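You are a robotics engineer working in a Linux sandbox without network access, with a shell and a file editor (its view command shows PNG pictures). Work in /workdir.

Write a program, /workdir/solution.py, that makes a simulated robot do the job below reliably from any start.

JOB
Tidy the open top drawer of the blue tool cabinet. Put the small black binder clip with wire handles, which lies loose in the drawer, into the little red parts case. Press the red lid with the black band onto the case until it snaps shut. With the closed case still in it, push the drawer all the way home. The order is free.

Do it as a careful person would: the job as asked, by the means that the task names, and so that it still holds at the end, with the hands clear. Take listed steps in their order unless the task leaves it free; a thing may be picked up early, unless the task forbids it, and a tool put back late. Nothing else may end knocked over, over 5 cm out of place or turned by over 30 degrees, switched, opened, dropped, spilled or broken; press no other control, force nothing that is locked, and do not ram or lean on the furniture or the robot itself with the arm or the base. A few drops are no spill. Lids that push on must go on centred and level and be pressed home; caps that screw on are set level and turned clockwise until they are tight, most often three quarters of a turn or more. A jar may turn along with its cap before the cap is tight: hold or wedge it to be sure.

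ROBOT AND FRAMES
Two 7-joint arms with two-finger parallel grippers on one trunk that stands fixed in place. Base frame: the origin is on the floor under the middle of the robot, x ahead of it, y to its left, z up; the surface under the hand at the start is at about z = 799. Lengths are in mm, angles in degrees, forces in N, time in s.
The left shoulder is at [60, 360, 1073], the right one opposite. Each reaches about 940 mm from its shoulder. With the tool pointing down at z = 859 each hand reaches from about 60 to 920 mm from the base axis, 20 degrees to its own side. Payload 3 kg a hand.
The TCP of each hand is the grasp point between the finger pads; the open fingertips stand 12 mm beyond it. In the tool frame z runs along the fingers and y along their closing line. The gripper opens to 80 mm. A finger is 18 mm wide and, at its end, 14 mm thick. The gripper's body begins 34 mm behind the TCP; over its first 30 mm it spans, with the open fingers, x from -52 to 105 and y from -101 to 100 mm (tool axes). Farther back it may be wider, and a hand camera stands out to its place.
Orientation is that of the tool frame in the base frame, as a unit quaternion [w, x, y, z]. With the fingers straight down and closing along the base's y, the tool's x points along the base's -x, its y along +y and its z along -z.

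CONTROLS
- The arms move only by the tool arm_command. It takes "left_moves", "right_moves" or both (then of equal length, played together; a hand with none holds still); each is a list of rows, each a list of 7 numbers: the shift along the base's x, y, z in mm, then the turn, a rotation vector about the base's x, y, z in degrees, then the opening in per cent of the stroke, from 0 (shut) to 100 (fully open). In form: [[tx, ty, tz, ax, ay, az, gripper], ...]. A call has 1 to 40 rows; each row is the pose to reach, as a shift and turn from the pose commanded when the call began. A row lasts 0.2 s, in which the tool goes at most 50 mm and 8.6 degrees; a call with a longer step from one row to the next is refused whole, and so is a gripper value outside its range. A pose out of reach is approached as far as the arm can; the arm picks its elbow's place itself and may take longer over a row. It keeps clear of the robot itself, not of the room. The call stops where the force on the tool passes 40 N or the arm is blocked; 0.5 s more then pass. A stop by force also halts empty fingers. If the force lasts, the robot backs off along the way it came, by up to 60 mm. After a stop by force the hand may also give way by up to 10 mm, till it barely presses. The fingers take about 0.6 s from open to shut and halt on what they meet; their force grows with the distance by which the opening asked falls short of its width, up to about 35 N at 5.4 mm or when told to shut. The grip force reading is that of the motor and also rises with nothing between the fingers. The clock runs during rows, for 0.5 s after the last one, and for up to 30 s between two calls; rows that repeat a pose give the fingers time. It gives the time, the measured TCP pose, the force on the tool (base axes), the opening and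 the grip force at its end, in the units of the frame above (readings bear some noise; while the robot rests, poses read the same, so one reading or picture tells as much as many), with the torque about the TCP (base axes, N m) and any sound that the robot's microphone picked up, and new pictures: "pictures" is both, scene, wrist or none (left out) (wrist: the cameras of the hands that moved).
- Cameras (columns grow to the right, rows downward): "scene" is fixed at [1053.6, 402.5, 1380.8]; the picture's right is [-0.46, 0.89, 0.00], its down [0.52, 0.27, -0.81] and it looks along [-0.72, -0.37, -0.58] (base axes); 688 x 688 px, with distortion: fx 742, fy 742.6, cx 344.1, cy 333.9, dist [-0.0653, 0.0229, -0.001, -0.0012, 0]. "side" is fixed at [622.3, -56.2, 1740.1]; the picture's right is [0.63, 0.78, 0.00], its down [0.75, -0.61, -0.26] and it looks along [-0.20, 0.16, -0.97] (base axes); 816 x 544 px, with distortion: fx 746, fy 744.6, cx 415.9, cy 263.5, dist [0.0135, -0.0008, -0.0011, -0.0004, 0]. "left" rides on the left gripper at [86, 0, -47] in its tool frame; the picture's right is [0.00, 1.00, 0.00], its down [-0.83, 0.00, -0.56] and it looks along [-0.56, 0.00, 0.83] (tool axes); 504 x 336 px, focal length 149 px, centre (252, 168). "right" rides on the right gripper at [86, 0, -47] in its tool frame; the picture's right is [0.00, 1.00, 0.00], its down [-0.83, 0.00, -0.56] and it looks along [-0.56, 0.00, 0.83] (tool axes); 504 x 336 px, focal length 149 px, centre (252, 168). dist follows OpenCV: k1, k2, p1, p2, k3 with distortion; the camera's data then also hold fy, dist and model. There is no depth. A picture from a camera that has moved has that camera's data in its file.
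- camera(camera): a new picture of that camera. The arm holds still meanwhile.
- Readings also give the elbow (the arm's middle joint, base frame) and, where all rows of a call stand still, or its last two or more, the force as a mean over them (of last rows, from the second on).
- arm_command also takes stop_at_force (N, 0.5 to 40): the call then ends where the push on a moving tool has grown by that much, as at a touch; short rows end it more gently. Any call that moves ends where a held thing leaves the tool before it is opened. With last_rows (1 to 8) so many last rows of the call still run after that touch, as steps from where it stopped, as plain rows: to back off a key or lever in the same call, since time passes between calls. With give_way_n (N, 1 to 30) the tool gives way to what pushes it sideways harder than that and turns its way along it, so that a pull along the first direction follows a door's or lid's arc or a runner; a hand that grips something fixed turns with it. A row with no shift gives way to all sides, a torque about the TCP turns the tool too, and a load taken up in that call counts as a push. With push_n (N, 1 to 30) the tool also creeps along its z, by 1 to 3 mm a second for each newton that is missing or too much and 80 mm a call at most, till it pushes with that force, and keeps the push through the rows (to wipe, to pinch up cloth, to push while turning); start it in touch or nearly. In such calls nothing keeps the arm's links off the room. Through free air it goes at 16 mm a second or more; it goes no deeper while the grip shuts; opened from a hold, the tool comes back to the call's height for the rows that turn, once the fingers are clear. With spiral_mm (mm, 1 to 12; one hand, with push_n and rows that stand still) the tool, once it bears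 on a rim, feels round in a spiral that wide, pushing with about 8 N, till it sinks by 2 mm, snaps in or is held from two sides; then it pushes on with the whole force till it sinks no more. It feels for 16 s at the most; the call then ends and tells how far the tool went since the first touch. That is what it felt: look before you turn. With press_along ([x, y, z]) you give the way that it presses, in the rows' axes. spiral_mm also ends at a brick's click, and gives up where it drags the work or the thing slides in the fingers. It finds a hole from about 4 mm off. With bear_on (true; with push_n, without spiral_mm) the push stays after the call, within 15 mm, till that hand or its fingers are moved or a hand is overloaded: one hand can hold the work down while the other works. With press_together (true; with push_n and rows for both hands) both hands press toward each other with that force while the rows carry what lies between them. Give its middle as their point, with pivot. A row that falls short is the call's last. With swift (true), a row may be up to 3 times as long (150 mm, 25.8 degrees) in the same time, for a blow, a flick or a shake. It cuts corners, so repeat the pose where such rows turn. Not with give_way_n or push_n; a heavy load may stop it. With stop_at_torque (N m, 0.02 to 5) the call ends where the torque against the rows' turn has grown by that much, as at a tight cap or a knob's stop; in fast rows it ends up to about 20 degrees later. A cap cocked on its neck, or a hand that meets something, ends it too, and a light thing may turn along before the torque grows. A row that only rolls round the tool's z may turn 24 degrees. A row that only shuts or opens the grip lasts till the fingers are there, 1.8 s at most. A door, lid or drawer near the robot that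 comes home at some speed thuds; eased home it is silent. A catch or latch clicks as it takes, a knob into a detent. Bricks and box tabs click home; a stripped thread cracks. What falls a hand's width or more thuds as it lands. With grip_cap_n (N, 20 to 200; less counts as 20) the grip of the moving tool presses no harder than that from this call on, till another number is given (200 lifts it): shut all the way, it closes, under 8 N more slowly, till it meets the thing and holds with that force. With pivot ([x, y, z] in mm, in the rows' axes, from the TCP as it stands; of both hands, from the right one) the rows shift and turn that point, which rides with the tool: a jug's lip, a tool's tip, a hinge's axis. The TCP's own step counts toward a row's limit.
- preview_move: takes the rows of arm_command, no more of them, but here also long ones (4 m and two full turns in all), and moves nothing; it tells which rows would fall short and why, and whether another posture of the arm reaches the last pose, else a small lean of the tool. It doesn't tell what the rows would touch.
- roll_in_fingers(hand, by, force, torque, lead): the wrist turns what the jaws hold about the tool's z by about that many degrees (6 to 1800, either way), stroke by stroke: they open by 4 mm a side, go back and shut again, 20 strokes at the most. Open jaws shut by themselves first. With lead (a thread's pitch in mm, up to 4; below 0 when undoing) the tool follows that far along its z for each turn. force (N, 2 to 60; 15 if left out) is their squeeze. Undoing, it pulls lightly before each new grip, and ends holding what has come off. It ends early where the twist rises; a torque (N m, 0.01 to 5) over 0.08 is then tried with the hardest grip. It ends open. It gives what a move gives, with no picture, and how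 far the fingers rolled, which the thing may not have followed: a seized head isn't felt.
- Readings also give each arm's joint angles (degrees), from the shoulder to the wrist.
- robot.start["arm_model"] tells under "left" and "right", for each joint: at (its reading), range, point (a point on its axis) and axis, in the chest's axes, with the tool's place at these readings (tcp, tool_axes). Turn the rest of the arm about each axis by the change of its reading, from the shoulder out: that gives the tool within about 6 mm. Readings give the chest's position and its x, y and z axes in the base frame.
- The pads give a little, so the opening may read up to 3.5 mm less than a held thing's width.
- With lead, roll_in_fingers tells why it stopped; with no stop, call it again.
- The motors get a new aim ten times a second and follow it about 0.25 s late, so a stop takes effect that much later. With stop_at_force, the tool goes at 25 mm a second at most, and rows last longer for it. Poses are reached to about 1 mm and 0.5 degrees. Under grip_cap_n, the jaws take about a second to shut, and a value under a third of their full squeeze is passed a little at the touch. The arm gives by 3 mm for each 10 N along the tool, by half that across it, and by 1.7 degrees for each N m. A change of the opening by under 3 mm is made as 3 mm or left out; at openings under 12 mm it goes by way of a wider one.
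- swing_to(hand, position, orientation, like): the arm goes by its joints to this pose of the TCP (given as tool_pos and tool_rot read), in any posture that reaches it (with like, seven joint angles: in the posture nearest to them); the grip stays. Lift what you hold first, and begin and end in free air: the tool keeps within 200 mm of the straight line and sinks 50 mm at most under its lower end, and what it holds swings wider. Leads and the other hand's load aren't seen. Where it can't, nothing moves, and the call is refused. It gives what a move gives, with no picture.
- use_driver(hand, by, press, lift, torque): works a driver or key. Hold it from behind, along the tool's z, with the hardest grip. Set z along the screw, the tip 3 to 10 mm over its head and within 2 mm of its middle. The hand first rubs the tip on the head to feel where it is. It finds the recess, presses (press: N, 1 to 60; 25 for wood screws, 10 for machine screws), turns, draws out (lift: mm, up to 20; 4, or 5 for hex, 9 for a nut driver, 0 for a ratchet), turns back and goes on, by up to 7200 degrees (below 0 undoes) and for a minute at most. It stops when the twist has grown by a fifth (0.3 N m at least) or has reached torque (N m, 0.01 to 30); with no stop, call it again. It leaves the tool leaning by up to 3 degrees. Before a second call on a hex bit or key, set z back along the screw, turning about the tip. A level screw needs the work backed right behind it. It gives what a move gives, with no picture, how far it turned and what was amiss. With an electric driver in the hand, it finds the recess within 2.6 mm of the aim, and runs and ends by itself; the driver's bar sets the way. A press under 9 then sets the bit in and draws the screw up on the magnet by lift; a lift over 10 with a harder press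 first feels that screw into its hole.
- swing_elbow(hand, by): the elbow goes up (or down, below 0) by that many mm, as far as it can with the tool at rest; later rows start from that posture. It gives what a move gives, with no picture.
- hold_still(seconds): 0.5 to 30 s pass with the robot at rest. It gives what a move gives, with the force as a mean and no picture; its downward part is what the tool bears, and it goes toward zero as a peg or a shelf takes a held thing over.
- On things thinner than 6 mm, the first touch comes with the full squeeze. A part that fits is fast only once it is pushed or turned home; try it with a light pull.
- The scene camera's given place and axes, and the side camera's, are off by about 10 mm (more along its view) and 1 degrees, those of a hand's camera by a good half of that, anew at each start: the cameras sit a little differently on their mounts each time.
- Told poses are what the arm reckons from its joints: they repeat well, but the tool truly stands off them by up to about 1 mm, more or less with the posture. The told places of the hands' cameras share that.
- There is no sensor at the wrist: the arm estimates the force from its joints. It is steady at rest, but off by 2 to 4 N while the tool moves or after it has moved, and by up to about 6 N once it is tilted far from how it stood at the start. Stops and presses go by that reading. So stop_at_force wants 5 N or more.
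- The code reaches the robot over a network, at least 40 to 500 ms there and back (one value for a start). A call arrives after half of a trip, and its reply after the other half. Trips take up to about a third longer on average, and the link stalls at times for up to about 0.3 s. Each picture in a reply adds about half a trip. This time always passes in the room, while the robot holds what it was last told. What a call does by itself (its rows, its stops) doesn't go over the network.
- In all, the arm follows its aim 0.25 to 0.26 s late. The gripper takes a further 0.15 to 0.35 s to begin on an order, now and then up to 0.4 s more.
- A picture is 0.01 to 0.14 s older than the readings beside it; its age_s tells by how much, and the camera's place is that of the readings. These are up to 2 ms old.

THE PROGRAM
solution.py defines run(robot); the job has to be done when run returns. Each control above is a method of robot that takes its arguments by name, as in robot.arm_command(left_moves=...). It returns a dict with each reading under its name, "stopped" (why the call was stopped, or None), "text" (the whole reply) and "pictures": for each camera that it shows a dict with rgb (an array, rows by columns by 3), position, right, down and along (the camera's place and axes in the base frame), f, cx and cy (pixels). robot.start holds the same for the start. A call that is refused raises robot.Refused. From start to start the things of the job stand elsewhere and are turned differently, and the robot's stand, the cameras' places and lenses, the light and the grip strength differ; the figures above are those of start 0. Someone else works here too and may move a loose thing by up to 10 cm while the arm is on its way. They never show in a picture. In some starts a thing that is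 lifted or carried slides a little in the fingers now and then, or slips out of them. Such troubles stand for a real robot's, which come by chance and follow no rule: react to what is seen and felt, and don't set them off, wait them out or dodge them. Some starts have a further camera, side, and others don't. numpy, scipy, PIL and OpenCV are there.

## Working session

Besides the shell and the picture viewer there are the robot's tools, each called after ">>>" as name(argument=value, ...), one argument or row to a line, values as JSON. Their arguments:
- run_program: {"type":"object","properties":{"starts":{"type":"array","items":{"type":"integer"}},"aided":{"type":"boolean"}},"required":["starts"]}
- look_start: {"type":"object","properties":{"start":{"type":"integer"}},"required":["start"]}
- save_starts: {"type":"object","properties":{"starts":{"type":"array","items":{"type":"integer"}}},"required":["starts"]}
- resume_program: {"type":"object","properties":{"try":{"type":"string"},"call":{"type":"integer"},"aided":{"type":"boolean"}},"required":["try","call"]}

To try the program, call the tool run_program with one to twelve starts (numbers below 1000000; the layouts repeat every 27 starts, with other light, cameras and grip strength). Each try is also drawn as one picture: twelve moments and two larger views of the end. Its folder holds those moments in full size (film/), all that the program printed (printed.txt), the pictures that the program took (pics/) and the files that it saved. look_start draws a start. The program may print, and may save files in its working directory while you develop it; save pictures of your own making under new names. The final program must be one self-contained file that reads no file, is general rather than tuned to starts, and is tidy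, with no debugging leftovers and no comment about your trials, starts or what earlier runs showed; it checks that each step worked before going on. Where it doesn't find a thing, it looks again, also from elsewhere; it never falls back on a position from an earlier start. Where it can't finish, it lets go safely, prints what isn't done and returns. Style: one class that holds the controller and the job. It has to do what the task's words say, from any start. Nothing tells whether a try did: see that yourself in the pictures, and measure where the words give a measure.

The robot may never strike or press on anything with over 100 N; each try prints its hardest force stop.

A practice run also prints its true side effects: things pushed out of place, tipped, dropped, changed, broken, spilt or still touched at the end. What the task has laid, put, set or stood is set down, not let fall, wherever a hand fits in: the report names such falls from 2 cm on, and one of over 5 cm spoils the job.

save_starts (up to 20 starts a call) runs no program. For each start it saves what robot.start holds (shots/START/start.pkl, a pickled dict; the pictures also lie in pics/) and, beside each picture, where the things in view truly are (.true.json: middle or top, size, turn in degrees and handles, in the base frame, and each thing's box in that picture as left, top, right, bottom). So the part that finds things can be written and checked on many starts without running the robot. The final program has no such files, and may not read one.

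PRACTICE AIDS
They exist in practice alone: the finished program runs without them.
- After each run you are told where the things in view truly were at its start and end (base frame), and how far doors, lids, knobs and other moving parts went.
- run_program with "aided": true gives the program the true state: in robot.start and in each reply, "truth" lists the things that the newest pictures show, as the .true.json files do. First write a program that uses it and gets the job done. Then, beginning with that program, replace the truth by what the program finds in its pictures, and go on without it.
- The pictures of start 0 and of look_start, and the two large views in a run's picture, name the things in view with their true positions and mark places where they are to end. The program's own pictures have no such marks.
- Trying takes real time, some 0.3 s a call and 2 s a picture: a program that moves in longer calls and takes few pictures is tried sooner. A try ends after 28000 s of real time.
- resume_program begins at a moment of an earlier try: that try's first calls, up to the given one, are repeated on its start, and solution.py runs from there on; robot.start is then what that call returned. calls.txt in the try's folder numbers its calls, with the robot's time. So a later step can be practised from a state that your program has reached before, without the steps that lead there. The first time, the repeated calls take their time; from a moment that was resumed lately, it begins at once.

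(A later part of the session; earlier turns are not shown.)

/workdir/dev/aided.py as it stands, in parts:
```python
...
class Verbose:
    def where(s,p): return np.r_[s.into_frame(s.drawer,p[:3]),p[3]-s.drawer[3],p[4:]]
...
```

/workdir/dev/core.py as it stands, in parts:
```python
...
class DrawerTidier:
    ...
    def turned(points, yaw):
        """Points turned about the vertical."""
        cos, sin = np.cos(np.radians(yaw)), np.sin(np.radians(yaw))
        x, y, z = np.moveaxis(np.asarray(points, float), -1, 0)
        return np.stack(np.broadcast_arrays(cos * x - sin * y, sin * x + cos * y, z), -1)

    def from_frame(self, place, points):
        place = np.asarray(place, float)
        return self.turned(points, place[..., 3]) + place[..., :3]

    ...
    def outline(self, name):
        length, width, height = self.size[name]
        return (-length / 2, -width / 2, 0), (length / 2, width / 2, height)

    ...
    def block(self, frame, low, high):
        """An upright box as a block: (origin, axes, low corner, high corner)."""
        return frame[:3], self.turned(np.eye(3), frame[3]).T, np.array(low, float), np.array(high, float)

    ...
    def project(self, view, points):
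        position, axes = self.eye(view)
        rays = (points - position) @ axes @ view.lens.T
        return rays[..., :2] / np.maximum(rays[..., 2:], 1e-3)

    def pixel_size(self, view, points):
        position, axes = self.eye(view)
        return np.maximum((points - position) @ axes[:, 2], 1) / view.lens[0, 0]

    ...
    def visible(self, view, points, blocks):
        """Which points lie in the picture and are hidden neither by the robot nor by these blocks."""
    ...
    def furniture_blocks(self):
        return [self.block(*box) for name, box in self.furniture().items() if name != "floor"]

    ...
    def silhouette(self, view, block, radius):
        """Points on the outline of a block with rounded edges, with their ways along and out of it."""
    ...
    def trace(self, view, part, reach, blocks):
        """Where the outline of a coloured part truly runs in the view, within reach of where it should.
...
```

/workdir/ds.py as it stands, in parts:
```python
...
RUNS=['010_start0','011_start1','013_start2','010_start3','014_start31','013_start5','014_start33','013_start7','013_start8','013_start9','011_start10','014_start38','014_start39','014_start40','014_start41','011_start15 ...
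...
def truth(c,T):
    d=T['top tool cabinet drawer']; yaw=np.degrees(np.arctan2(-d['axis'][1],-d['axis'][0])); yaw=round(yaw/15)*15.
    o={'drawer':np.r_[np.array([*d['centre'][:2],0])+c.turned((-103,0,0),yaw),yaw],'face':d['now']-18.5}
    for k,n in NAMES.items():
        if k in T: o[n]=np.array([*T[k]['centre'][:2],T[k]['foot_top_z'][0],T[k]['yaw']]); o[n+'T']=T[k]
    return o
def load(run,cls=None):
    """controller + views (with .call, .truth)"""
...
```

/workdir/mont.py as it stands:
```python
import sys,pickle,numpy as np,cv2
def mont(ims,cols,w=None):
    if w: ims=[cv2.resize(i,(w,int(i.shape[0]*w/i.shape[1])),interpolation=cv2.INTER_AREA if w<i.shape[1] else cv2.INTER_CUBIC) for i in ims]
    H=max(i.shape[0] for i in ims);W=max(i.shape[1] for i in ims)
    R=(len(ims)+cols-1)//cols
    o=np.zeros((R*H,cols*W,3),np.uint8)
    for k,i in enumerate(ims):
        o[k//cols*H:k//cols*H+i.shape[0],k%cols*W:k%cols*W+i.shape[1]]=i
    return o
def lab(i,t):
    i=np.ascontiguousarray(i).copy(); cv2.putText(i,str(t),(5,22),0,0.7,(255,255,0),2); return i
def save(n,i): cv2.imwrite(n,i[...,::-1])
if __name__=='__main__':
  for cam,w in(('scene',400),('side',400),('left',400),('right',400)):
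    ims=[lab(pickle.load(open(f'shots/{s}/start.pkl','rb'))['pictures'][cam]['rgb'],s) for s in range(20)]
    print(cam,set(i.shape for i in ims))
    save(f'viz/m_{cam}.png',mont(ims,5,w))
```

View /workdir/viz/a.png

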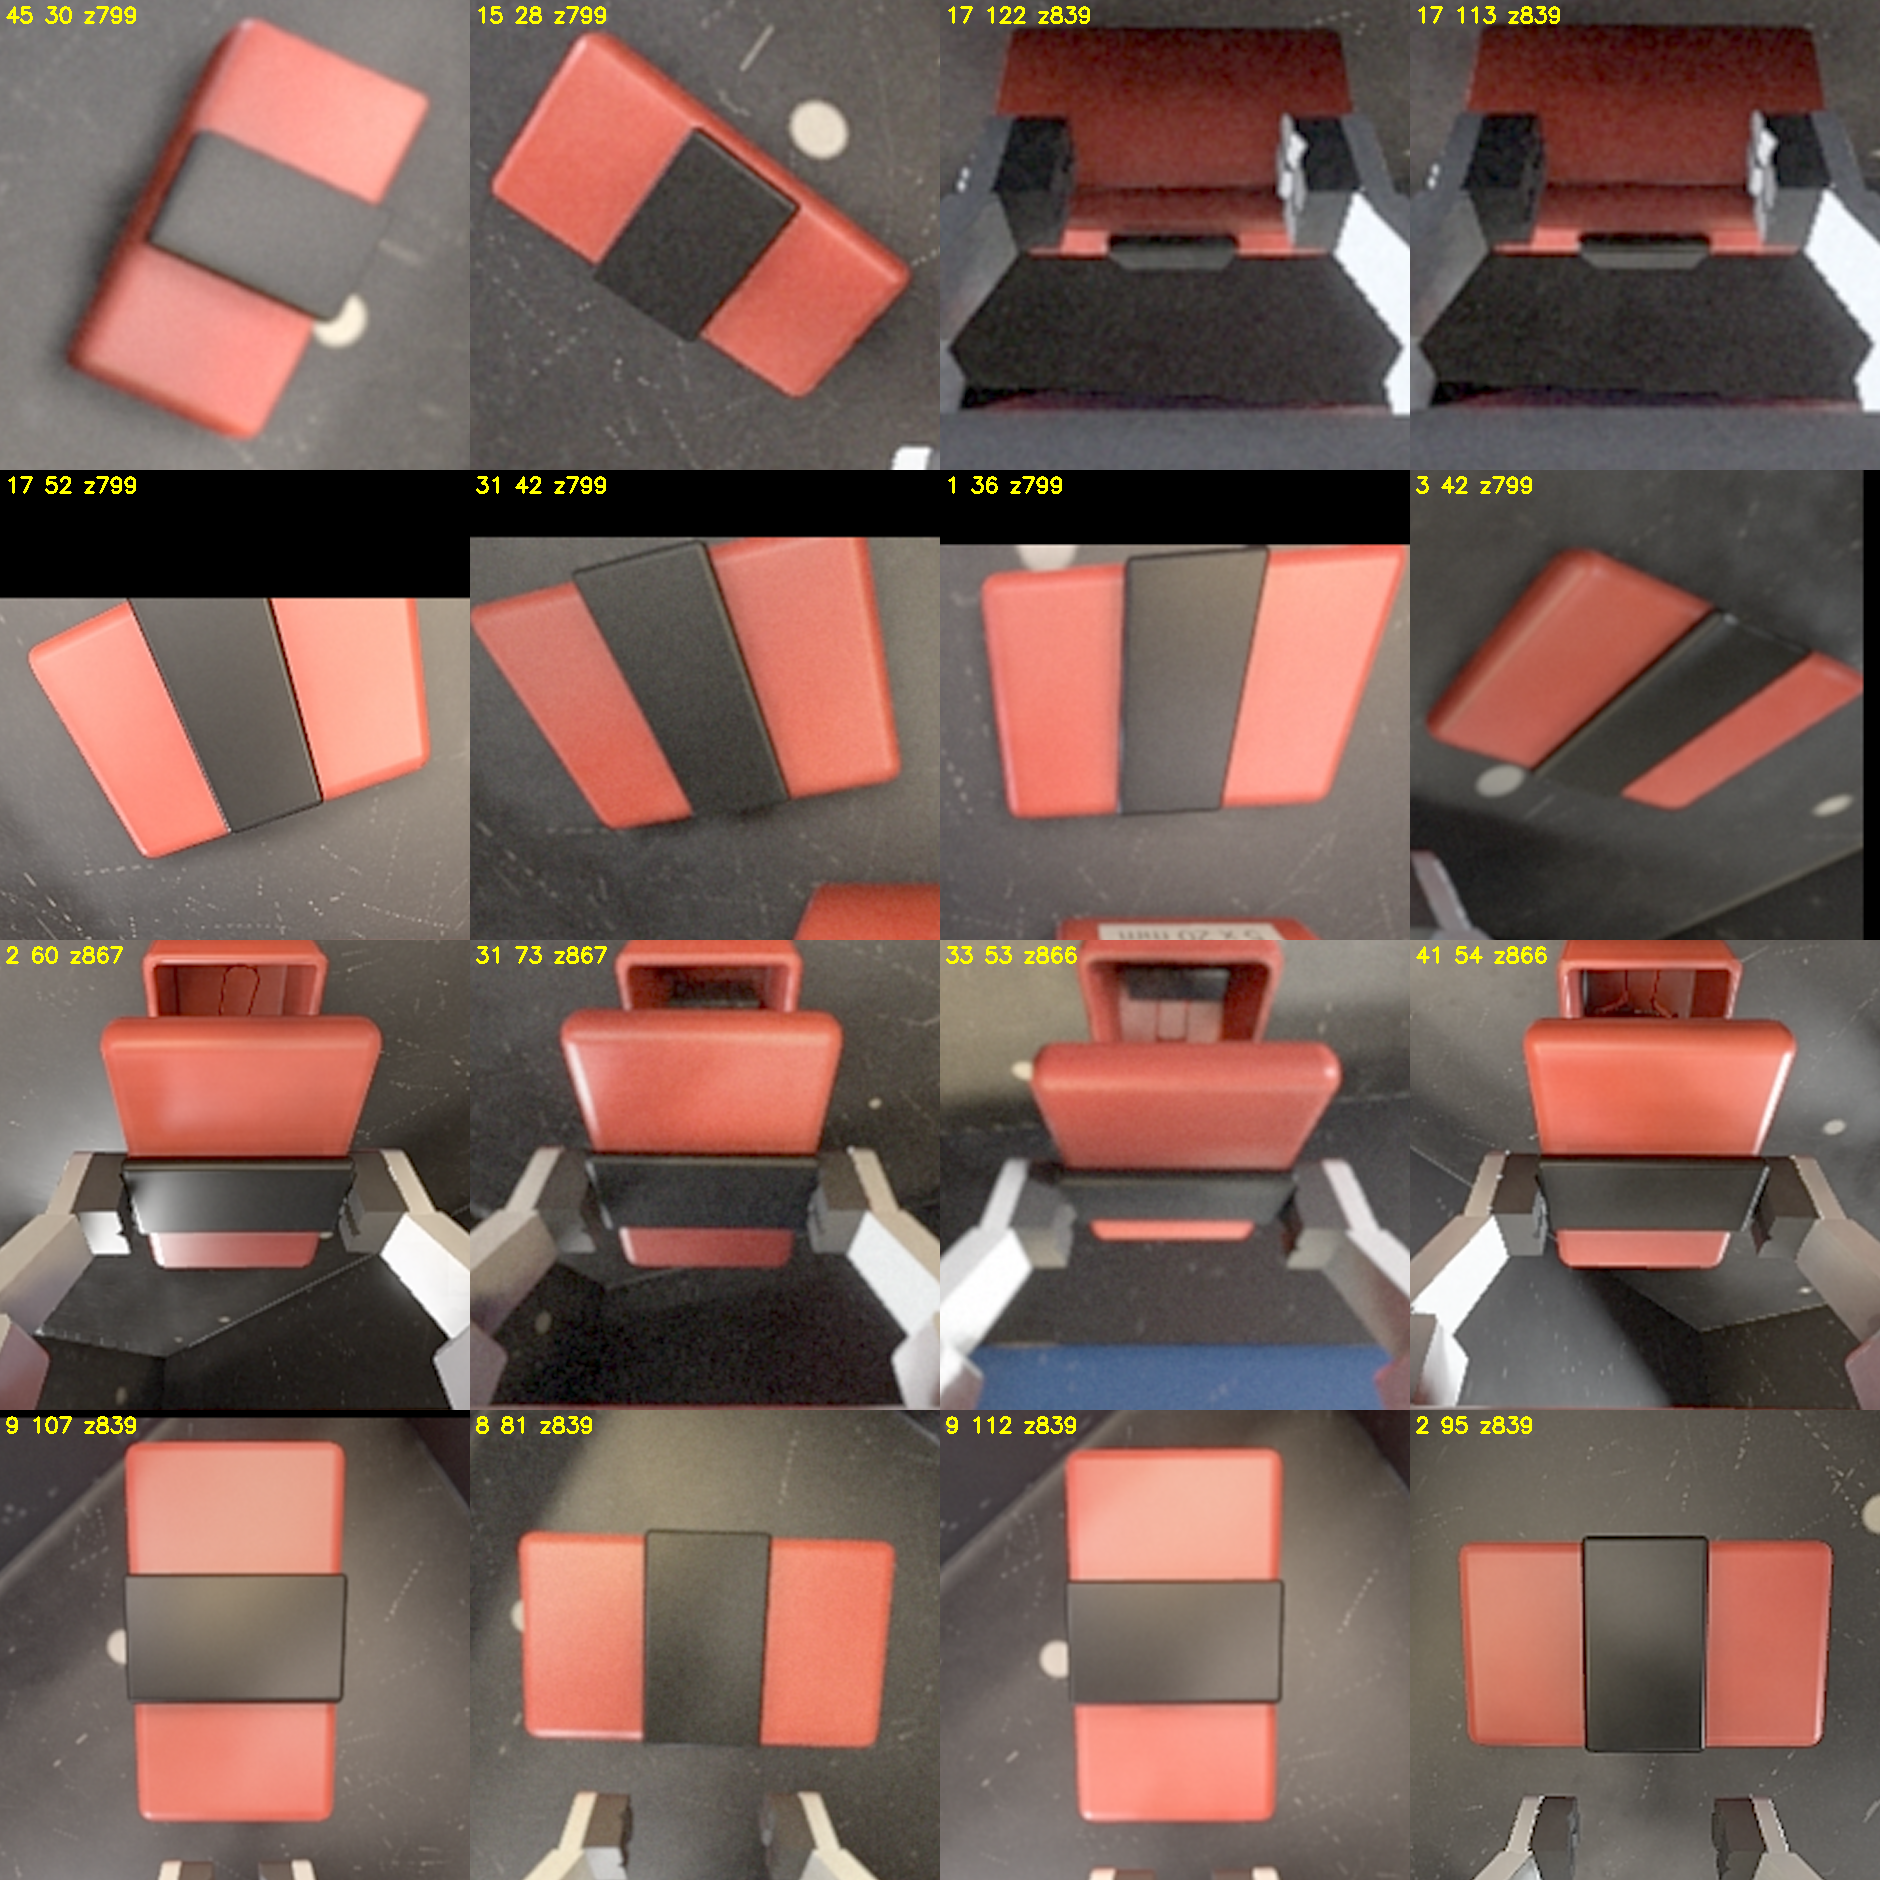

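```bash
cd /workdir && cat > t32.py <<'E'
from ds import *
M=pickle.load(open('mounts.pkl','rb')); RED=np.array(eval(sys.argv[1]))
def parts(n,d,o,A):
    a=np.array
    if n=='case': return [((o,A,a([-d[0],-d[1],0]),a([d[0],d[1],d[2]])),d[3],RED)]
    return [((o,A,a([-d[0],-d[1],0]),a([d[0],d[1],d[2]])),d[3],RED),((o,A,a([-d[4],-26,d[5]]),a([d[4],26,d[6]])),0.5,-RED)]
D={'case':np.array([45,25,40,2.]),'lid':np.array([46,26,10,3,15,10,13.5])}; G={'case':[],'lid':[]}
for run in RUNS:
    c,V=load(run); t=V[0].truth; c.mounts,c.marks=M[run]; c.drawer=t['drawer']; c.face=t['face']; B=c.furniture_blocks(); seen=set()
    for v in V:
      if v.camera not in c.HANDS or v.truth['case'][2]>801 or v.truth['face']<305: continue
      key=tuple((v.position/10).round())
      if key in seen: continue
      seen.add(key)
      for n in('case','lid'):
        T=v.truth[n]; P=c.from_frame(T,np.array(list(product(*zip(*c.outline(n))))))
        if v.truth['lid'][2]>801 and (n=='case' or abs(T[2]-839)>1): continue
        if c.pixel_size(v,T[:3])>1.4 or not c.visible(v,P,B).all() or v.truth['clip'][2]>810: continue
        G[n].append([c,v,T,B,T[[0,1,3]].copy()]); v.rgb=v.rgb
    del V,c.L
np.set_printoptions(precision=2)
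for n in G:
  for it in range(3):
    rows=[];rhs=[];E=[]
    for g in G[n]:
        c,v,T,B,x=g; f=lambda x:parts(n,D[n],*c.block(np.r_[x[:2],T[2],x[2]],0,0)[:2])
        g[4]=x=c.fit([v],f,x,(10,10,10),(3,1.5),B); br=np.degrees(np.arctan2(*(T[:2]-v.position[:2])[::-1]))
        E.append([*c.turned(np.r_[x[:2]-T[:2],0],-br)[:2],x[2]-T[3]])
        Js=[];rs=[]
        for k,part in enumerate(f(x)):
            P,px,ow=c.trace(v,part,1.5,B)
            if not len(P): continue
            S,Wy,N=c.silhouette(v,part[0],part[1]); ix=np.linalg.norm(P[:,None]-S,axis=-1).argmin(1); Wy,N=Wy[ix],N[ix]; lo,hi=part[0][2:]
            out=np.sign(P-(lo+hi)/2)*(1-Wy)
            def res(z):
                (o,A,lo,hi),r,_=parts(n,z[3:],*c.block(np.r_[z[:2],T[2],z[2]],0,0)[:2])[k]
                Q=P*Wy+np.where(out>0,hi,lo)*(1-Wy)+r*(N-out); return ((c.project(v,Q@A.T+o)-px)*ow).sum(1)
            z=np.r_[x,D[n]]; r=res(z); Js.append(np.stack([(res(z+.01*e)-r)/.01 for e in np.eye(len(z))],1)); rs.append(r)
        J=np.vstack(Js); r=np.concatenate(rs); w=1/np.sqrt(1+(r/.6)**2); J*=w[:,None]; r=r*w
        Q=np.eye(len(r))-J[:,:3]@np.linalg.pinv(J[:,:3]); rows.append(Q@J[:,3:]); rhs.append(Q@r)
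    A=np.vstack(rows); b=np.concatenate(rhs); D[n]=D[n]-np.linalg.solve(A.T@A+np.eye(A.shape[1]),A.T@b)
    print(n,len(G[n]),D[n],'rms %.2f'%b.std(),np.mean(E,0),np.std(E,0))
E
python3 t32.py '(1,-1,0)'; python3 t32.py '(1,-.55,0)'
```

```text
case 72 [45.05 25.28 41.22  3.36] rms 0.28 [ 0.67 -0.02  0.07] [0.77 0.82 0.56]
case 72 [45.09 25.4  41.68  3.89] rms 0.29 [0.29 0.   0.09] [0.72 0.76 0.5 ]
case 72 [45.13 25.45 41.86  4.09] rms 0.29 [0.13 0.01 0.09] [0.72 0.75 0.47]
lid 130 [46.29 26.12  9.92  3.99 14.89 10.21 12.29] rms 0.25 [ 0.26 -0.01  0.01] [0.78 0.89 0.23]
lid 130 [46.37 26.17 10.01  4.46 14.84 10.34 12.09] rms 0.25 [ 0.26 -0.02  0.  ] [0.77 0.88 0.21]
lid 130 [46.41 26.2  10.07  4.69 14.81 10.37 12.06] rms 0.25 [ 0.26 -0.02  0.  ] [0.78 0.88 0.2 ]
case 72 [45.13 25.27 41.11  3.53] rms 0.28 [ 0.79 -0.02  0.15] [0.79 0.79 0.52]
case 72 [45.18 25.35 41.52  4.05] rms 0.28 [ 0.47 -0.03  0.13] [0.73 0.76 0.49]
case 72 [45.23 25.39 41.66  4.25] rms 0.28 [ 0.31 -0.04  0.11] [0.72 0.76 0.47]
lid 130 [46.   25.96 10.79  4.58 14.83 10.52 12.97] rms 0.23 [0.19 0.01 0.02] [0.75 0.89 0.22]
lid 130 [46.05 25.98 11.18  5.39 14.8  10.83 12.8 ] rms 0.26 [-0.04 -0.01  0.02] [0.77 0.89 0.19]
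lid 130 [46.08 26.   11.31  5.71 14.79 10.87 12.75] rms 0.26 [-0.11 -0.01  0.02] [0.79 0.89 0.19]
```

```bash
cd /workdir && ls . dev && wc -l dev/part_*.py && cat dev/part_0_head.py
```

```text
.:
build.py
dev
ds.py
grain.pkl
he3.npy
mont.py
mounts.pkl
pics
runs
shots
show.sh
solution.py
start0
summ.py
t1.py
t10.py
t11.py
t12.py
t13.py
t14.py
t2.py
t20.py
t21.py
t22.py
t23.py
t24.py
t25.py
t26.py
t27.py
t28.py
t29.py
t3.py
t30.py
t31.py
t32.py
t4.py
t5.py
t6.py
t7.py
t8.py
t9.py
viz

dev:
__pycache__
aided.py
base.py
cam.py
core.py
part_0_head.py
part_1_robot.py
part_2_pictures.py
part_2_see.py
part_3_job.py
  162 dev/part_0_head.py
  277 dev/part_1_robot.py
  339 dev/part_2_pictures.py
   19 dev/part_2_see.py
  515 dev/part_3_job.py
 1312 total
"""Put the binder clip into the parts case, snap the lid on and shut the drawer.

Lengths are in mm, angles in degrees. A hand pose is (x, y, z, yaw, pitch, roll) in the base
frame, with the fingers straight down at zero pitch and roll; a thing's place is (x, y, z, yaw)
of the middle of its foot. The drawer frame has its origin under the middle of the drawer's
inner front wall, u running toward the cabinet and v to the left.
"""
from contextlib import contextmanager
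from itertools import islice, product
from types import SimpleNamespace

import cv2
import numpy as np
from scipy import ndimage
from scipy.cluster.hierarchy import fclusterdata
from scipy.optimize import least_squares
from scipy.spatial.transform import Rotation


class DrawerTidier:
    HANDS = ("left", "right")
    SIDE = {"left": 1, "right": -1}
    CAMERAS = ("left", "right", "scene", "side")

    # The furniture, as boxes (low corner, high corner). The cabinet's u counts from its face.
    FLOOR = 799.0
    HALF_WIDTH = 300.5
    DEPTH = 397.0
    DRAWER = {
        "floor": ((0, -303, 780), (400, 303, FLOOR)),
        "front wall": ((-17, -316, 783), (0, 316, 901)),
        "back wall": ((DEPTH, -303, 780), (400, 303, 901)),
        "left wall": ((0, HALF_WIDTH, 780), (400, 303, 901)),
        "right wall": ((0, -303, 780), (400, -HALF_WIDTH, 901)),
        "panel": ((-17, -315, 901), (-2, 315, 930.5)),
        "handle": ((-51.5, -291, 902), (-18, 291, 927.5)),
    }
    CABINET = {
        "rail": ((0, -339.5, 933), (450, 339.5, 971)),
        "left side": ((0, 316, 0), (450, 339.5, 933)),
        "right side": ((0, -339.5, 0), (450, -316, 933)),
        "lower drawers": ((-34, -316, 0), (450, 316, 780)),
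        "oven base": ((0, -250, 971), (500, 250, 1080)),
        "oven door": ((-10, -255, 1080), (500, 255, 1600)),
        "oven dial": ((-26, -184, 1008), (0, -136, 1056)),
        "oven handle": ((-74, -219, 1190), (-10, -191, 1440)),
    }

    # The loose things. The clip's wire handles point along its +y.
    SIZE = {"case": (90.0, 50.0, 40.0), "lid": (92.0, 52.0, 13.5), "clip": (32.0, 53.0, 17.0)}
    BAND = 15.0  # half the width of the black band across the lid
    ROUNDING = {"case": 1.0, "lid": 1.0}
    JOLT = 8.0  # how far loose things slide on as the drawer shuts itself
    CLIP_BODY_Y = -18.0
    # A quarter of the clip, as lines (start, end, outward way): the spine, the knee and the lip
    # across it, the rim of its open side, and a wire handle.
    CLIP_LINES = (((0, -25.3, 7.6), (15, -25.3, 7.6), (0, -0.7, 0.7)), ((0, -9, 7), (15, -9, 7), (0, 0.3, 1)),
                  ((0, -5, 1), (9, -5, 1), (0, 1, 0)), ((16.3, -24, 7.4), (16.3, -9, 6), (0.7, 0, 0.7)),
                  ((16.3, -25.3, 0), (16.3, -25.3, 7), (0.7, -0.7, 0)), ((13, -5.5, 1), (7, -1.5, 1), (0, 1, 0)),
                  ((5.3, 1, 0.5), (7, 22, 0.5), (1, 0, 0)), ((0, 26, 0.5), (4.5, 26, 0.5), (0, 1, 0)))
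    # The ways in which the clip can rest, as turns about its x and y.
    STANCES = {"lying": (-7, 0), "standing": (90, 0), "side": (0, 90)}

    # Mixes of red, green and blue that bring out the edges of things.
    RED, BLUE, LIGHT = (1, -1, 0), (-1, 0, 1), (0.3, 0.3, 0)

    # The robot.
    TIP = 12.0
    FINGER_HALF_WIDTH = 9.0
    FINGER_THICKNESS = 14.0
    STROKE = 80.0
    MARGIN = 4.0
    TRAVEL_MARGIN = 8.0
    ARM_MARGIN = 8.0
    # How far a fixed camera and a hand camera may sit off their told place and axes.
    MOUNT_SPREAD = ((8, 8, 14, 0.8, 0.8, 0.8), (4, 4, 5, 0.5, 0.5, 0.5))

    def __init__(self, robot):
        self.robot = robot
        self.reading = robot.start
        self.sounds = []
        chest = np.array(robot.start["chest position"])
        self.arms = {}
        for hand in self.HANDS:
            model = {key: np.array(value, float) for key, value in robot.start["arm_model"][hand].items()}
            model["point"] += chest
            model["tcp"] += chest
            self.arms[hand] = SimpleNamespace(**model, pose=np.zeros(6), parked=False, load=None,
                                              opening=self.gap(hand))
            self.arms[hand].pose = self.measured(hand)
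        self.mounts = {name: np.zeros(6) for name in self.CAMERAS}
        self.drawer = np.zeros(4)
        self.face = 0.0
        self.marks = np.zeros((0, 3))
        self.things = {}
        self.size = dict(self.SIZE)
        self.stance = "lying"
        self.held = None
        self.case_home = None
        self.draws = 0
        self.chance = np.random.default_rng(0)
        self.done = {"clip": False, "lid": False, "case": False, "drawer": False}

    # ------------------------------------------------------------------ geometry

    @staticmethod
    def wrap(angle, period=360.0):
        return (angle + period / 2) % period - period / 2

    @staticmethod
    def turned(points, yaw):
        """Points turned about the vertical."""
        cos, sin = np.cos(np.radians(yaw)), np.sin(np.radians(yaw))
        x, y, z = np.moveaxis(np.asarray(points, float), -1, 0)
        return np.stack(np.broadcast_arrays(cos * x - sin * y, sin * x + cos * y, z), -1)

    def from_frame(self, place, points):
        place = np.asarray(place, float)
        return self.turned(points, place[..., 3]) + place[..., :3]

    def into_frame(self, place, points):
        return self.turned(np.asarray(points, float) - place[:3], -place[3])

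    @staticmethod
    def tool_axes(poses):
        angles = np.asarray(poses, float)[..., [3, 5, 4]]
        return Rotation.from_euler("ZXY", angles, degrees=True).as_matrix() * [-1, 1, -1]

    @staticmethod
    def raised(pose, height):
        return pose + [0, 0, height, 0, 0, 0]

    def outline(self, name):
        length, width, height = self.size[name]
        return (-length / 2, -width / 2, 0), (length / 2, width / 2, height)

    def clip_lines(self, stance, step=5.0):
        """The clip's lines as (points, direction, outward way), about the middle of its foot."""
        turn = Rotation.from_euler("xy", self.STANCES[stance], degrees=True).as_matrix()
        lines = np.vstack([np.array(self.CLIP_LINES) * (x, 1, z) for x in (1, -1) for z in (1, -1)]) @ turn.T
        ends = lines[:, :2].reshape(-1, 3)
        lines[:, :2] -= np.r_[(ends.min(0) + ends.max(0))[:2] / 2, ends[:, 2].min()]
        counts = np.ceil(np.linalg.norm(lines[:, 1] - lines[:, 0], axis=1) / step)
        return [(start + np.outer((np.arange(count) + 0.5) / count, end - start), end - start, outward)
                for (start, end, outward), count in zip(lines, counts)]

    def furniture(self):
        """The drawer's and the cabinet's boxes as name: (frame, low corner, high corner)."""
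        cabinet = np.r_[self.from_frame(self.drawer, (self.face, 0, 0)), self.drawer[3]]
        boxes = {name: (self.drawer, *box) for name, box in self.DRAWER.items()}
        return boxes | {name: (cabinet, *box) for name, box in self.CABINET.items()}

    def obstacles(self):
        return self.furniture() | {name: (place, *self.outline(name)) for name, place in self.things.items()}

    def distance(self, points, box):
        """Signed distance of points from a box."""
        frame, low, high = box
        local = self.into_frame(frame, points)
        beyond = np.maximum(low - local, local - high)
        return np.linalg.norm(np.maximum(beyond, 0), axis=-1) + np.minimum(beyond.max(-1), 0)
```

```bash
cd /workdir && cat dev/part_1_robot.py
```

```text
    # ------------------------------------------------------------------ the robot's shape

    def finger_balls(self, opening, side):
        """Balls (x, y, z, radius) in the tool frame that outline one finger."""
        levels = ((10, 14), (2, 14), (-6, 16), (-14, 21), (-22, 25), (-32, 28))
        return np.array([(x, side * (opening / 2 + y), z, 2)
                         for z, thickness in levels for x in (-7, 7) for y in (2, thickness - 2)])

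    @staticmethod
    def hand_parts():
        """Balls in the tool frame that outline the palm, its block, the camera and the flange."""
        across, upward = np.linspace(-97, 96, 14), np.linspace(-41, -120, 7)
        palm = [(x * (1 + (-41 - z) / 120), y, z, 6) for x in (-14, 14) for y in across for z in upward
                if y in across[[0, -1]] or z in upward[[0, 3, -1]]]
        block = [(-48, y, z, 5) for y in (-14, 0, 14) for z in (-48, -63, -78)]
        camera = [(x, y, z, 5) for y in (-9, 9) for x, z in ((92, -48), (105, -57), (97, -71), (83, -62))]
        stalk = [(x, 0, z, 8) for x, z in ((72, -70), (58, -78), (44, -86))]
        flange = [(0, 0, z, r) for z, r in ((-100, 36), (-130, 46), (-165, 47), (-200, 48), (-225, 47))]
        flange += [(34 * np.cos(angle), 34 * np.sin(angle), -254, 15) for angle in np.arange(10) * np.pi / 5]
        return [np.array(part, float) for part in (palm, block, camera + stalk, flange)]

    def chain(self, hand, joints):
        """Joint points, joint axes, TCP and tool axes at these joint angles."""
        arm = self.arms[hand]
        steps = Rotation.from_rotvec(arm.axis * (joints - arm.at)[:, None], degrees=True).as_matrix()
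        turn, shift = np.eye(3), np.zeros(3)
        points, axes = np.empty((7, 3)), np.empty((7, 3))
        for i, step in enumerate(steps):
            points[i], axes[i] = turn @ arm.point[i] + shift, turn @ arm.axis[i]
            turn = turn @ step
            shift = points[i] - turn @ arm.point[i]
        return points, axes, turn @ arm.tcp + shift, turn @ arm.tool_axes.T

    def arm_balls(self, hand, joints):
        """Balls in the base frame that outline the arm from the shoulder to the wrist."""
        points, axes, tcp, tool = self.chain(hand, joints)
        shoulder, upper, elbow, wrist = points[1:5]
        back, aside = axes[4] * np.sign(axes[4] @ (elbow - wrist)), -self.SIDE[hand] * axes[5]
        head = tcp - 207 * tool[:, 2]
        balls = [(shoulder + share * (upper - shoulder), 68) for share in (0.25, 0.5, 0.75)]
        balls += [(elbow + out * axes[3], 62) for out in (-55, 0, 55)]
        balls += [(wrist + far * back + out * aside, radius) for far, out, radius in (
            (300, 0, 62), (250, 0, 62), (200, 20, 60), (150, 65, 38), (105, 85, 38), (60, 90, 42),
            (0, 85, 52), (0, 40, 52), (0, -5, 52))]
        balls += [((wrist + head) / 2 + 15 * aside, 52), (head + 25 * aside, 46)]
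        return np.array([(*centre, radius) for centre, radius in balls])

    def follow(self, hand, joints, poses):
        """The joint angles that the arm passes along the poses; None if it cannot follow them."""
        low, high = self.arms[hand].range.T + [[8], [-8]]
        low[3] = 40
        low, high = np.minimum(low, joints - 1), np.maximum(high, joints + 1)
        track = []
        for pose, goal in zip(poses, self.tool_axes(poses)):
            points, axes, tcp, tool = self.chain(hand, joints)
            error = np.r_[(pose[:3] - tcp) / 1000, np.cross(tool.T, goal.T).sum(0) / 2]
            jacobian = np.r_[np.cross(axes, (tcp - points) / 1000).T, axes.T]
            step = np.degrees(jacobian.T @ np.linalg.solve(jacobian @ jacobian.T + 1e-5 * np.eye(6), error))
            joints = joints + step
            if abs(step).max() > 16 or (joints < low).any() or (joints > high).any():
                return None
            track.append(joints)
        return track

    def room_around(self, balls, boxes):
        """For each set of balls, the least distance from the boxes."""
        room = np.full(balls.shape[:-2], 999.0)
        corners = np.array(list(product(*zip(balls.min((0, 1))[:3], balls.max((0, 1))[:3]))))
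        for box in boxes:
            local = self.into_frame(box[0], corners)
            if (local.min(0) - box[2]).max() < 100 and (box[1] - local.max(0)).max() < 100:
                room = np.minimum(room, (self.distance(balls[..., :3], box) - balls[..., 3]).min(-1))
        return room

    def hand_room(self, poses, opening, touch=(), load=None, boxes=None):
        """Free room round the hand at each pose; fingers and load may meet the boxes named in touch."""
        poses = np.atleast_2d(poses)
        boxes = boxes or self.obstacles()
        axes = self.tool_axes(poses)

        def placed(balls):
            centres = balls[:, :3] @ axes.transpose(0, 2, 1) + poses[:, None, :3]
            return np.dstack([centres, np.broadcast_to(balls[:, 3], centres.shape[:2])])

        tips = [self.finger_balls(opening, side) for side in (-1, 1)] + ([] if load is None else [load])
        others = [box for name, box in boxes.items() if name not in touch]
        return np.minimum(self.room_around(placed(np.vstack(self.hand_parts())), boxes.values()),
                          self.room_around(placed(np.vstack(tips)), others))

    def arm_room(self, hand, track, boxes=None):
        balls = np.array([self.arm_balls(hand, joints) for joints in track])
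        return self.room_around(balls, (boxes or self.obstacles()).values())

    # ------------------------------------------------------------------ planning

    @staticmethod
    def between(stops, step=15.0, turn=5.0):
        """Poses from the first stop on through the others, at most a step and a turn apart."""
        poses = []
        for start, end in zip(stops, stops[1:]):
            change = end - start
            count = np.ceil(max(np.linalg.norm(change[:3]) / step, np.linalg.norm(change[3:]) / turn, 1))
            poses += [start + change * i / count for i in range(1, int(count) + 1)]
        return np.array(poses)

    def detours(self, pose):
        """Ways out from a pose into the free air over the drawer, the shortest first."""
        u, v, z = self.into_frame(self.drawer, pose[:3])

        def inward(to_u, height, upright):
            spot = self.from_frame(self.drawer, (to_u, np.clip(v, -170, 170), max(z, height)))
            return np.r_[spot, pose[3], pose[4:] * (1 - upright)]

        middle = self.face / 2
        back = pose - np.r_[70 * self.tool_axes(pose)[:, 2], 0, 0, 0]
        return [[], [inward(middle, 885, 1)], [self.raised(pose, max(985 - z, 30))], [back],
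                [back, inward(middle, 940, 1)], [inward(middle - 40, 1010, 1)], [inward(20, 1060, 0.5)],
                [np.r_[self.from_frame(self.drawer, (u - 90, v, max(z, 1010))), pose[3:]]]]

    def route(self, hand, goal, opening, load=None, onward=()):
        """Stops that bring the hand to the goal clear of everything, such that it can go onward."""
        start, joints = self.arms[hand].pose, self.joints(hand)
        boxes = self.obstacles()
        direct = self.follow(hand, joints, self.between([start, goal, *onward]))
        if direct is not None and self.arm_room(hand, direct[-1:])[0] < 0:
            return None
        need = min(self.TRAVEL_MARGIN, self.hand_room([start, goal], opening, load=load).min() - 1)
        arm_need = min(self.ARM_MARGIN, self.arm_room(hand, [joints])[0] - 1)

        def clear(*stops):
            if len(stops) < 2:
                return True
            return self.hand_room(self.between(stops), opening, load=load, boxes=boxes).min() >= need

        if direct is not None and clear(start, goal) and self.arm_room(hand, direct).min() >= arm_need:
            return [goal]
        outs = [way for way in self.detours(start) if clear(start, *way)]
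        ins = [way[::-1] for way in self.detours(goal) if clear(goal, *way)]
        routes = [[start, *out, *back, goal] for out, back in product(outs, ins)][1:]
        routes.sort(key=lambda stops: np.linalg.norm(np.diff(stops, axis=0)[:, :3], axis=1).sum())
        for stops in islice((stops for stops in routes if clear(*stops)), 2 if direct is None else 6):
            track = self.follow(hand, joints, self.between([*stops, *onward]))
            if track is not None and self.arm_room(hand, track, boxes).min() >= arm_need:
                return stops[1:]
        return None

    def aimed(self, hand, pose):
        """The pose with the yaw that the wrist can reach, and a measure of how awkward it is."""
        head, shoulder = pose[:3] - 207 * self.tool_axes(pose)[:, 2], self.arms[hand].point[1]
        reach = head - shoulder
        bearing = np.degrees(np.arctan2(reach[1], reach[0]))
        twist = self.wrap(pose[3] - bearing + 45)
        stretch = np.linalg.norm(reach)
        awkward = max(abs(twist) - 120, 0) * 0.6 + max(stretch - 680, 300 - stretch, 0) * 0.25
        if abs(twist) > 168 or stretch > 800 or np.linalg.norm(head - shoulder * (1, -1, 1)) < 280:
            awkward = np.inf
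        return np.r_[pose[:3], bearing - 45 + twist, pose[4:]], awkward

    def plans(self, options, touch=(), hands=HANDS, load=None, rise=0.0, tries=30):
        """Feasible plans for the options, the best first.

        An option has a pose, an opening and a cost, and may have poses to go onward through. Its
        plan adds the hand, the hover pose that lies rise away from it and the route to there.
        """
        ranked = []
        for opening in {option.opening for option in options}:
            group = [option for option in options if option.opening == opening]
            rooms = self.hand_room([option.pose for option in group], opening, touch, load)
            for option, room in zip(group, rooms):
                for hand in hands if room >= self.MARGIN else ():
                    pose, awkward = self.aimed(hand, option.pose)
                    arm = self.arms[hand]
                    cost = (option.cost + awkward + 2.0 * max(16 - room, 0) + 10 * arm.parked
                            + 0.02 * abs(pose[3] - arm.pose[3]))
                    if np.isfinite(cost):
                        ranked.append((cost, hand, pose, option))
        unmoved = {name: box for name, box in self.obstacles().items() if name not in touch or name == "floor"}
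        for cost, hand, pose, option in sorted(ranked, key=lambda entry: entry[0])[:tries]:
            onward = [pose + change for change in getattr(option, "onward", ())]
            if onward and self.hand_room(self.between([pose, *onward], step=8), option.opening, touch, load,
                                         unmoved).min() < self.MARGIN - 0.5:
                continue
            for way in (np.array([0, 0, 1.0]), -self.tool_axes(pose)[:, 2]):
                hover = pose + np.r_[way * rise / way[2], 0, 0, 0]
                path = self.between([hover, pose], step=8)
                if self.hand_room(path, option.opening, touch, load).min() >= self.MARGIN - 0.5:
                    stops = self.route(hand, hover, option.opening, load, [pose, *onward])
                    if stops is not None:
                        yield SimpleNamespace(**vars(option) | dict(hand=hand, pose=pose, hover=hover, stops=stops))
                    break

    def best(self, options, **how):
        return next(self.plans(options, **how), None)

    # ------------------------------------------------------------------ moving

    def joints(self, hand):
        return np.array(self.reading[hand + "_joint angles"], float)

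    def gap(self, hand):
        return self.reading[hand + "_grip_width"]

    def measured(self, hand):
        w, x, y, z = self.reading[hand + "_tool_rot"]
        turn = Rotation.from_matrix(Rotation.from_quat([x, y, z, w]).as_matrix() * [-1, 1, -1])
        yaw, roll, pitch = turn.as_euler("ZXY", degrees=True)
        known = self.arms[hand].pose[3]
        return np.r_[self.reading[hand + "_tool_pos"], known + self.wrap(yaw - known), pitch, roll]

    def note(self, reading):
        self.reading = reading
        self.sounds += [line for line in reading["text"].splitlines() if line.startswith("heard")]

    def heard(self, sound):
        return any(sound in line for line in self.sounds)

    def slide(self, hand, goal, step=40.0, rest=0, **limits):
        """Move straight to the goal. Tells whether the move ran to its end."""
        arm = self.arms[hand]
        poses = self.between([arm.pose, goal], step, turn=7.0)
        poses = np.vstack([poses] + [goal] * rest)
        for first in range(0, len(poses), 24):
            part = poses[first:first + 24]
            turns = Rotation.from_matrix(self.tool_axes(part) @ self.tool_axes(arm.pose).T)
            grip = np.full(len(part), np.clip(100 * arm.opening / self.STROKE, 0, 100))
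            rows = np.c_[part[:, :3] - arm.pose[:3], turns.as_rotvec(degrees=True), grip]
            self.note(self.robot.arm_command(**{hand + "_moves": rows.tolist()}, **limits))
            arm.pose, arm.parked = part[-1], False
            if self.reading["stopped"]:
                arm.pose = self.measured(hand)
                return False
        return True

    def move(self, hand, goal, step=40.0, **limits):
        """Move straight through free air; anything in the way is a setback."""
        if not self.slide(hand, goal, step, **limits):
            raise RuntimeError(f"the {hand} hand was stopped: {self.reading['stopped']}")
        error = self.measured(hand) - goal
        if np.linalg.norm(error[:3]) > 6 or abs(error[3:]).max() > 3:
            self.arms[hand].pose = self.measured(hand)
            raise RuntimeError(f"the {hand} hand fell short of its goal")

    def travel(self, hand, stops):
        """Pass through planned stops, slowly where there is little room."""
        arm = self.arms[hand]
        for goal in stops:
            if abs(goal - arm.pose).max() > 0.3:
                room = self.hand_room(self.between([arm.pose, goal]), arm.opening, load=arm.load).min()
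                self.move(hand, goal, np.clip(room, 15, 20 if arm.load is not None else 40))

    def set_grip(self, hand, opening, **limits):
        arm = self.arms[hand]
        if arm.opening != opening:
            arm.opening = opening
            self.slide(hand, arm.pose, rest=2, **limits)

    def park(self, hand):
        """Take the hand out of the way, to its own side of the robot."""
        side = self.SIDE[hand]
        if self.arms[hand].parked:
            return
        for (x, y, z), turn in product(((270, 540, 1130), (200, 620, 1130), (330, 450, 1130)), (0, -60, 60)):
            goal = np.array([x, side * y, z, side * 30 - 20 + turn, 0, 0], float)
            stops = self.route(hand, goal, self.arms[hand].opening)
            if stops is not None:
                self.travel(hand, stops)
                self.arms[hand].parked = True
                return
        raise RuntimeError(f"no clear way to park the {hand} hand")

    def approach(self, plan):
        """Bring the plan's hand to its hover pose, with the other hand out of the way."""
        self.park("right" if plan.hand == "left" else "left")
        if self.arms[plan.hand].load is None:
            self.arms[plan.hand].opening = plan.opening
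        self.travel(plan.hand, plan.stops)
```

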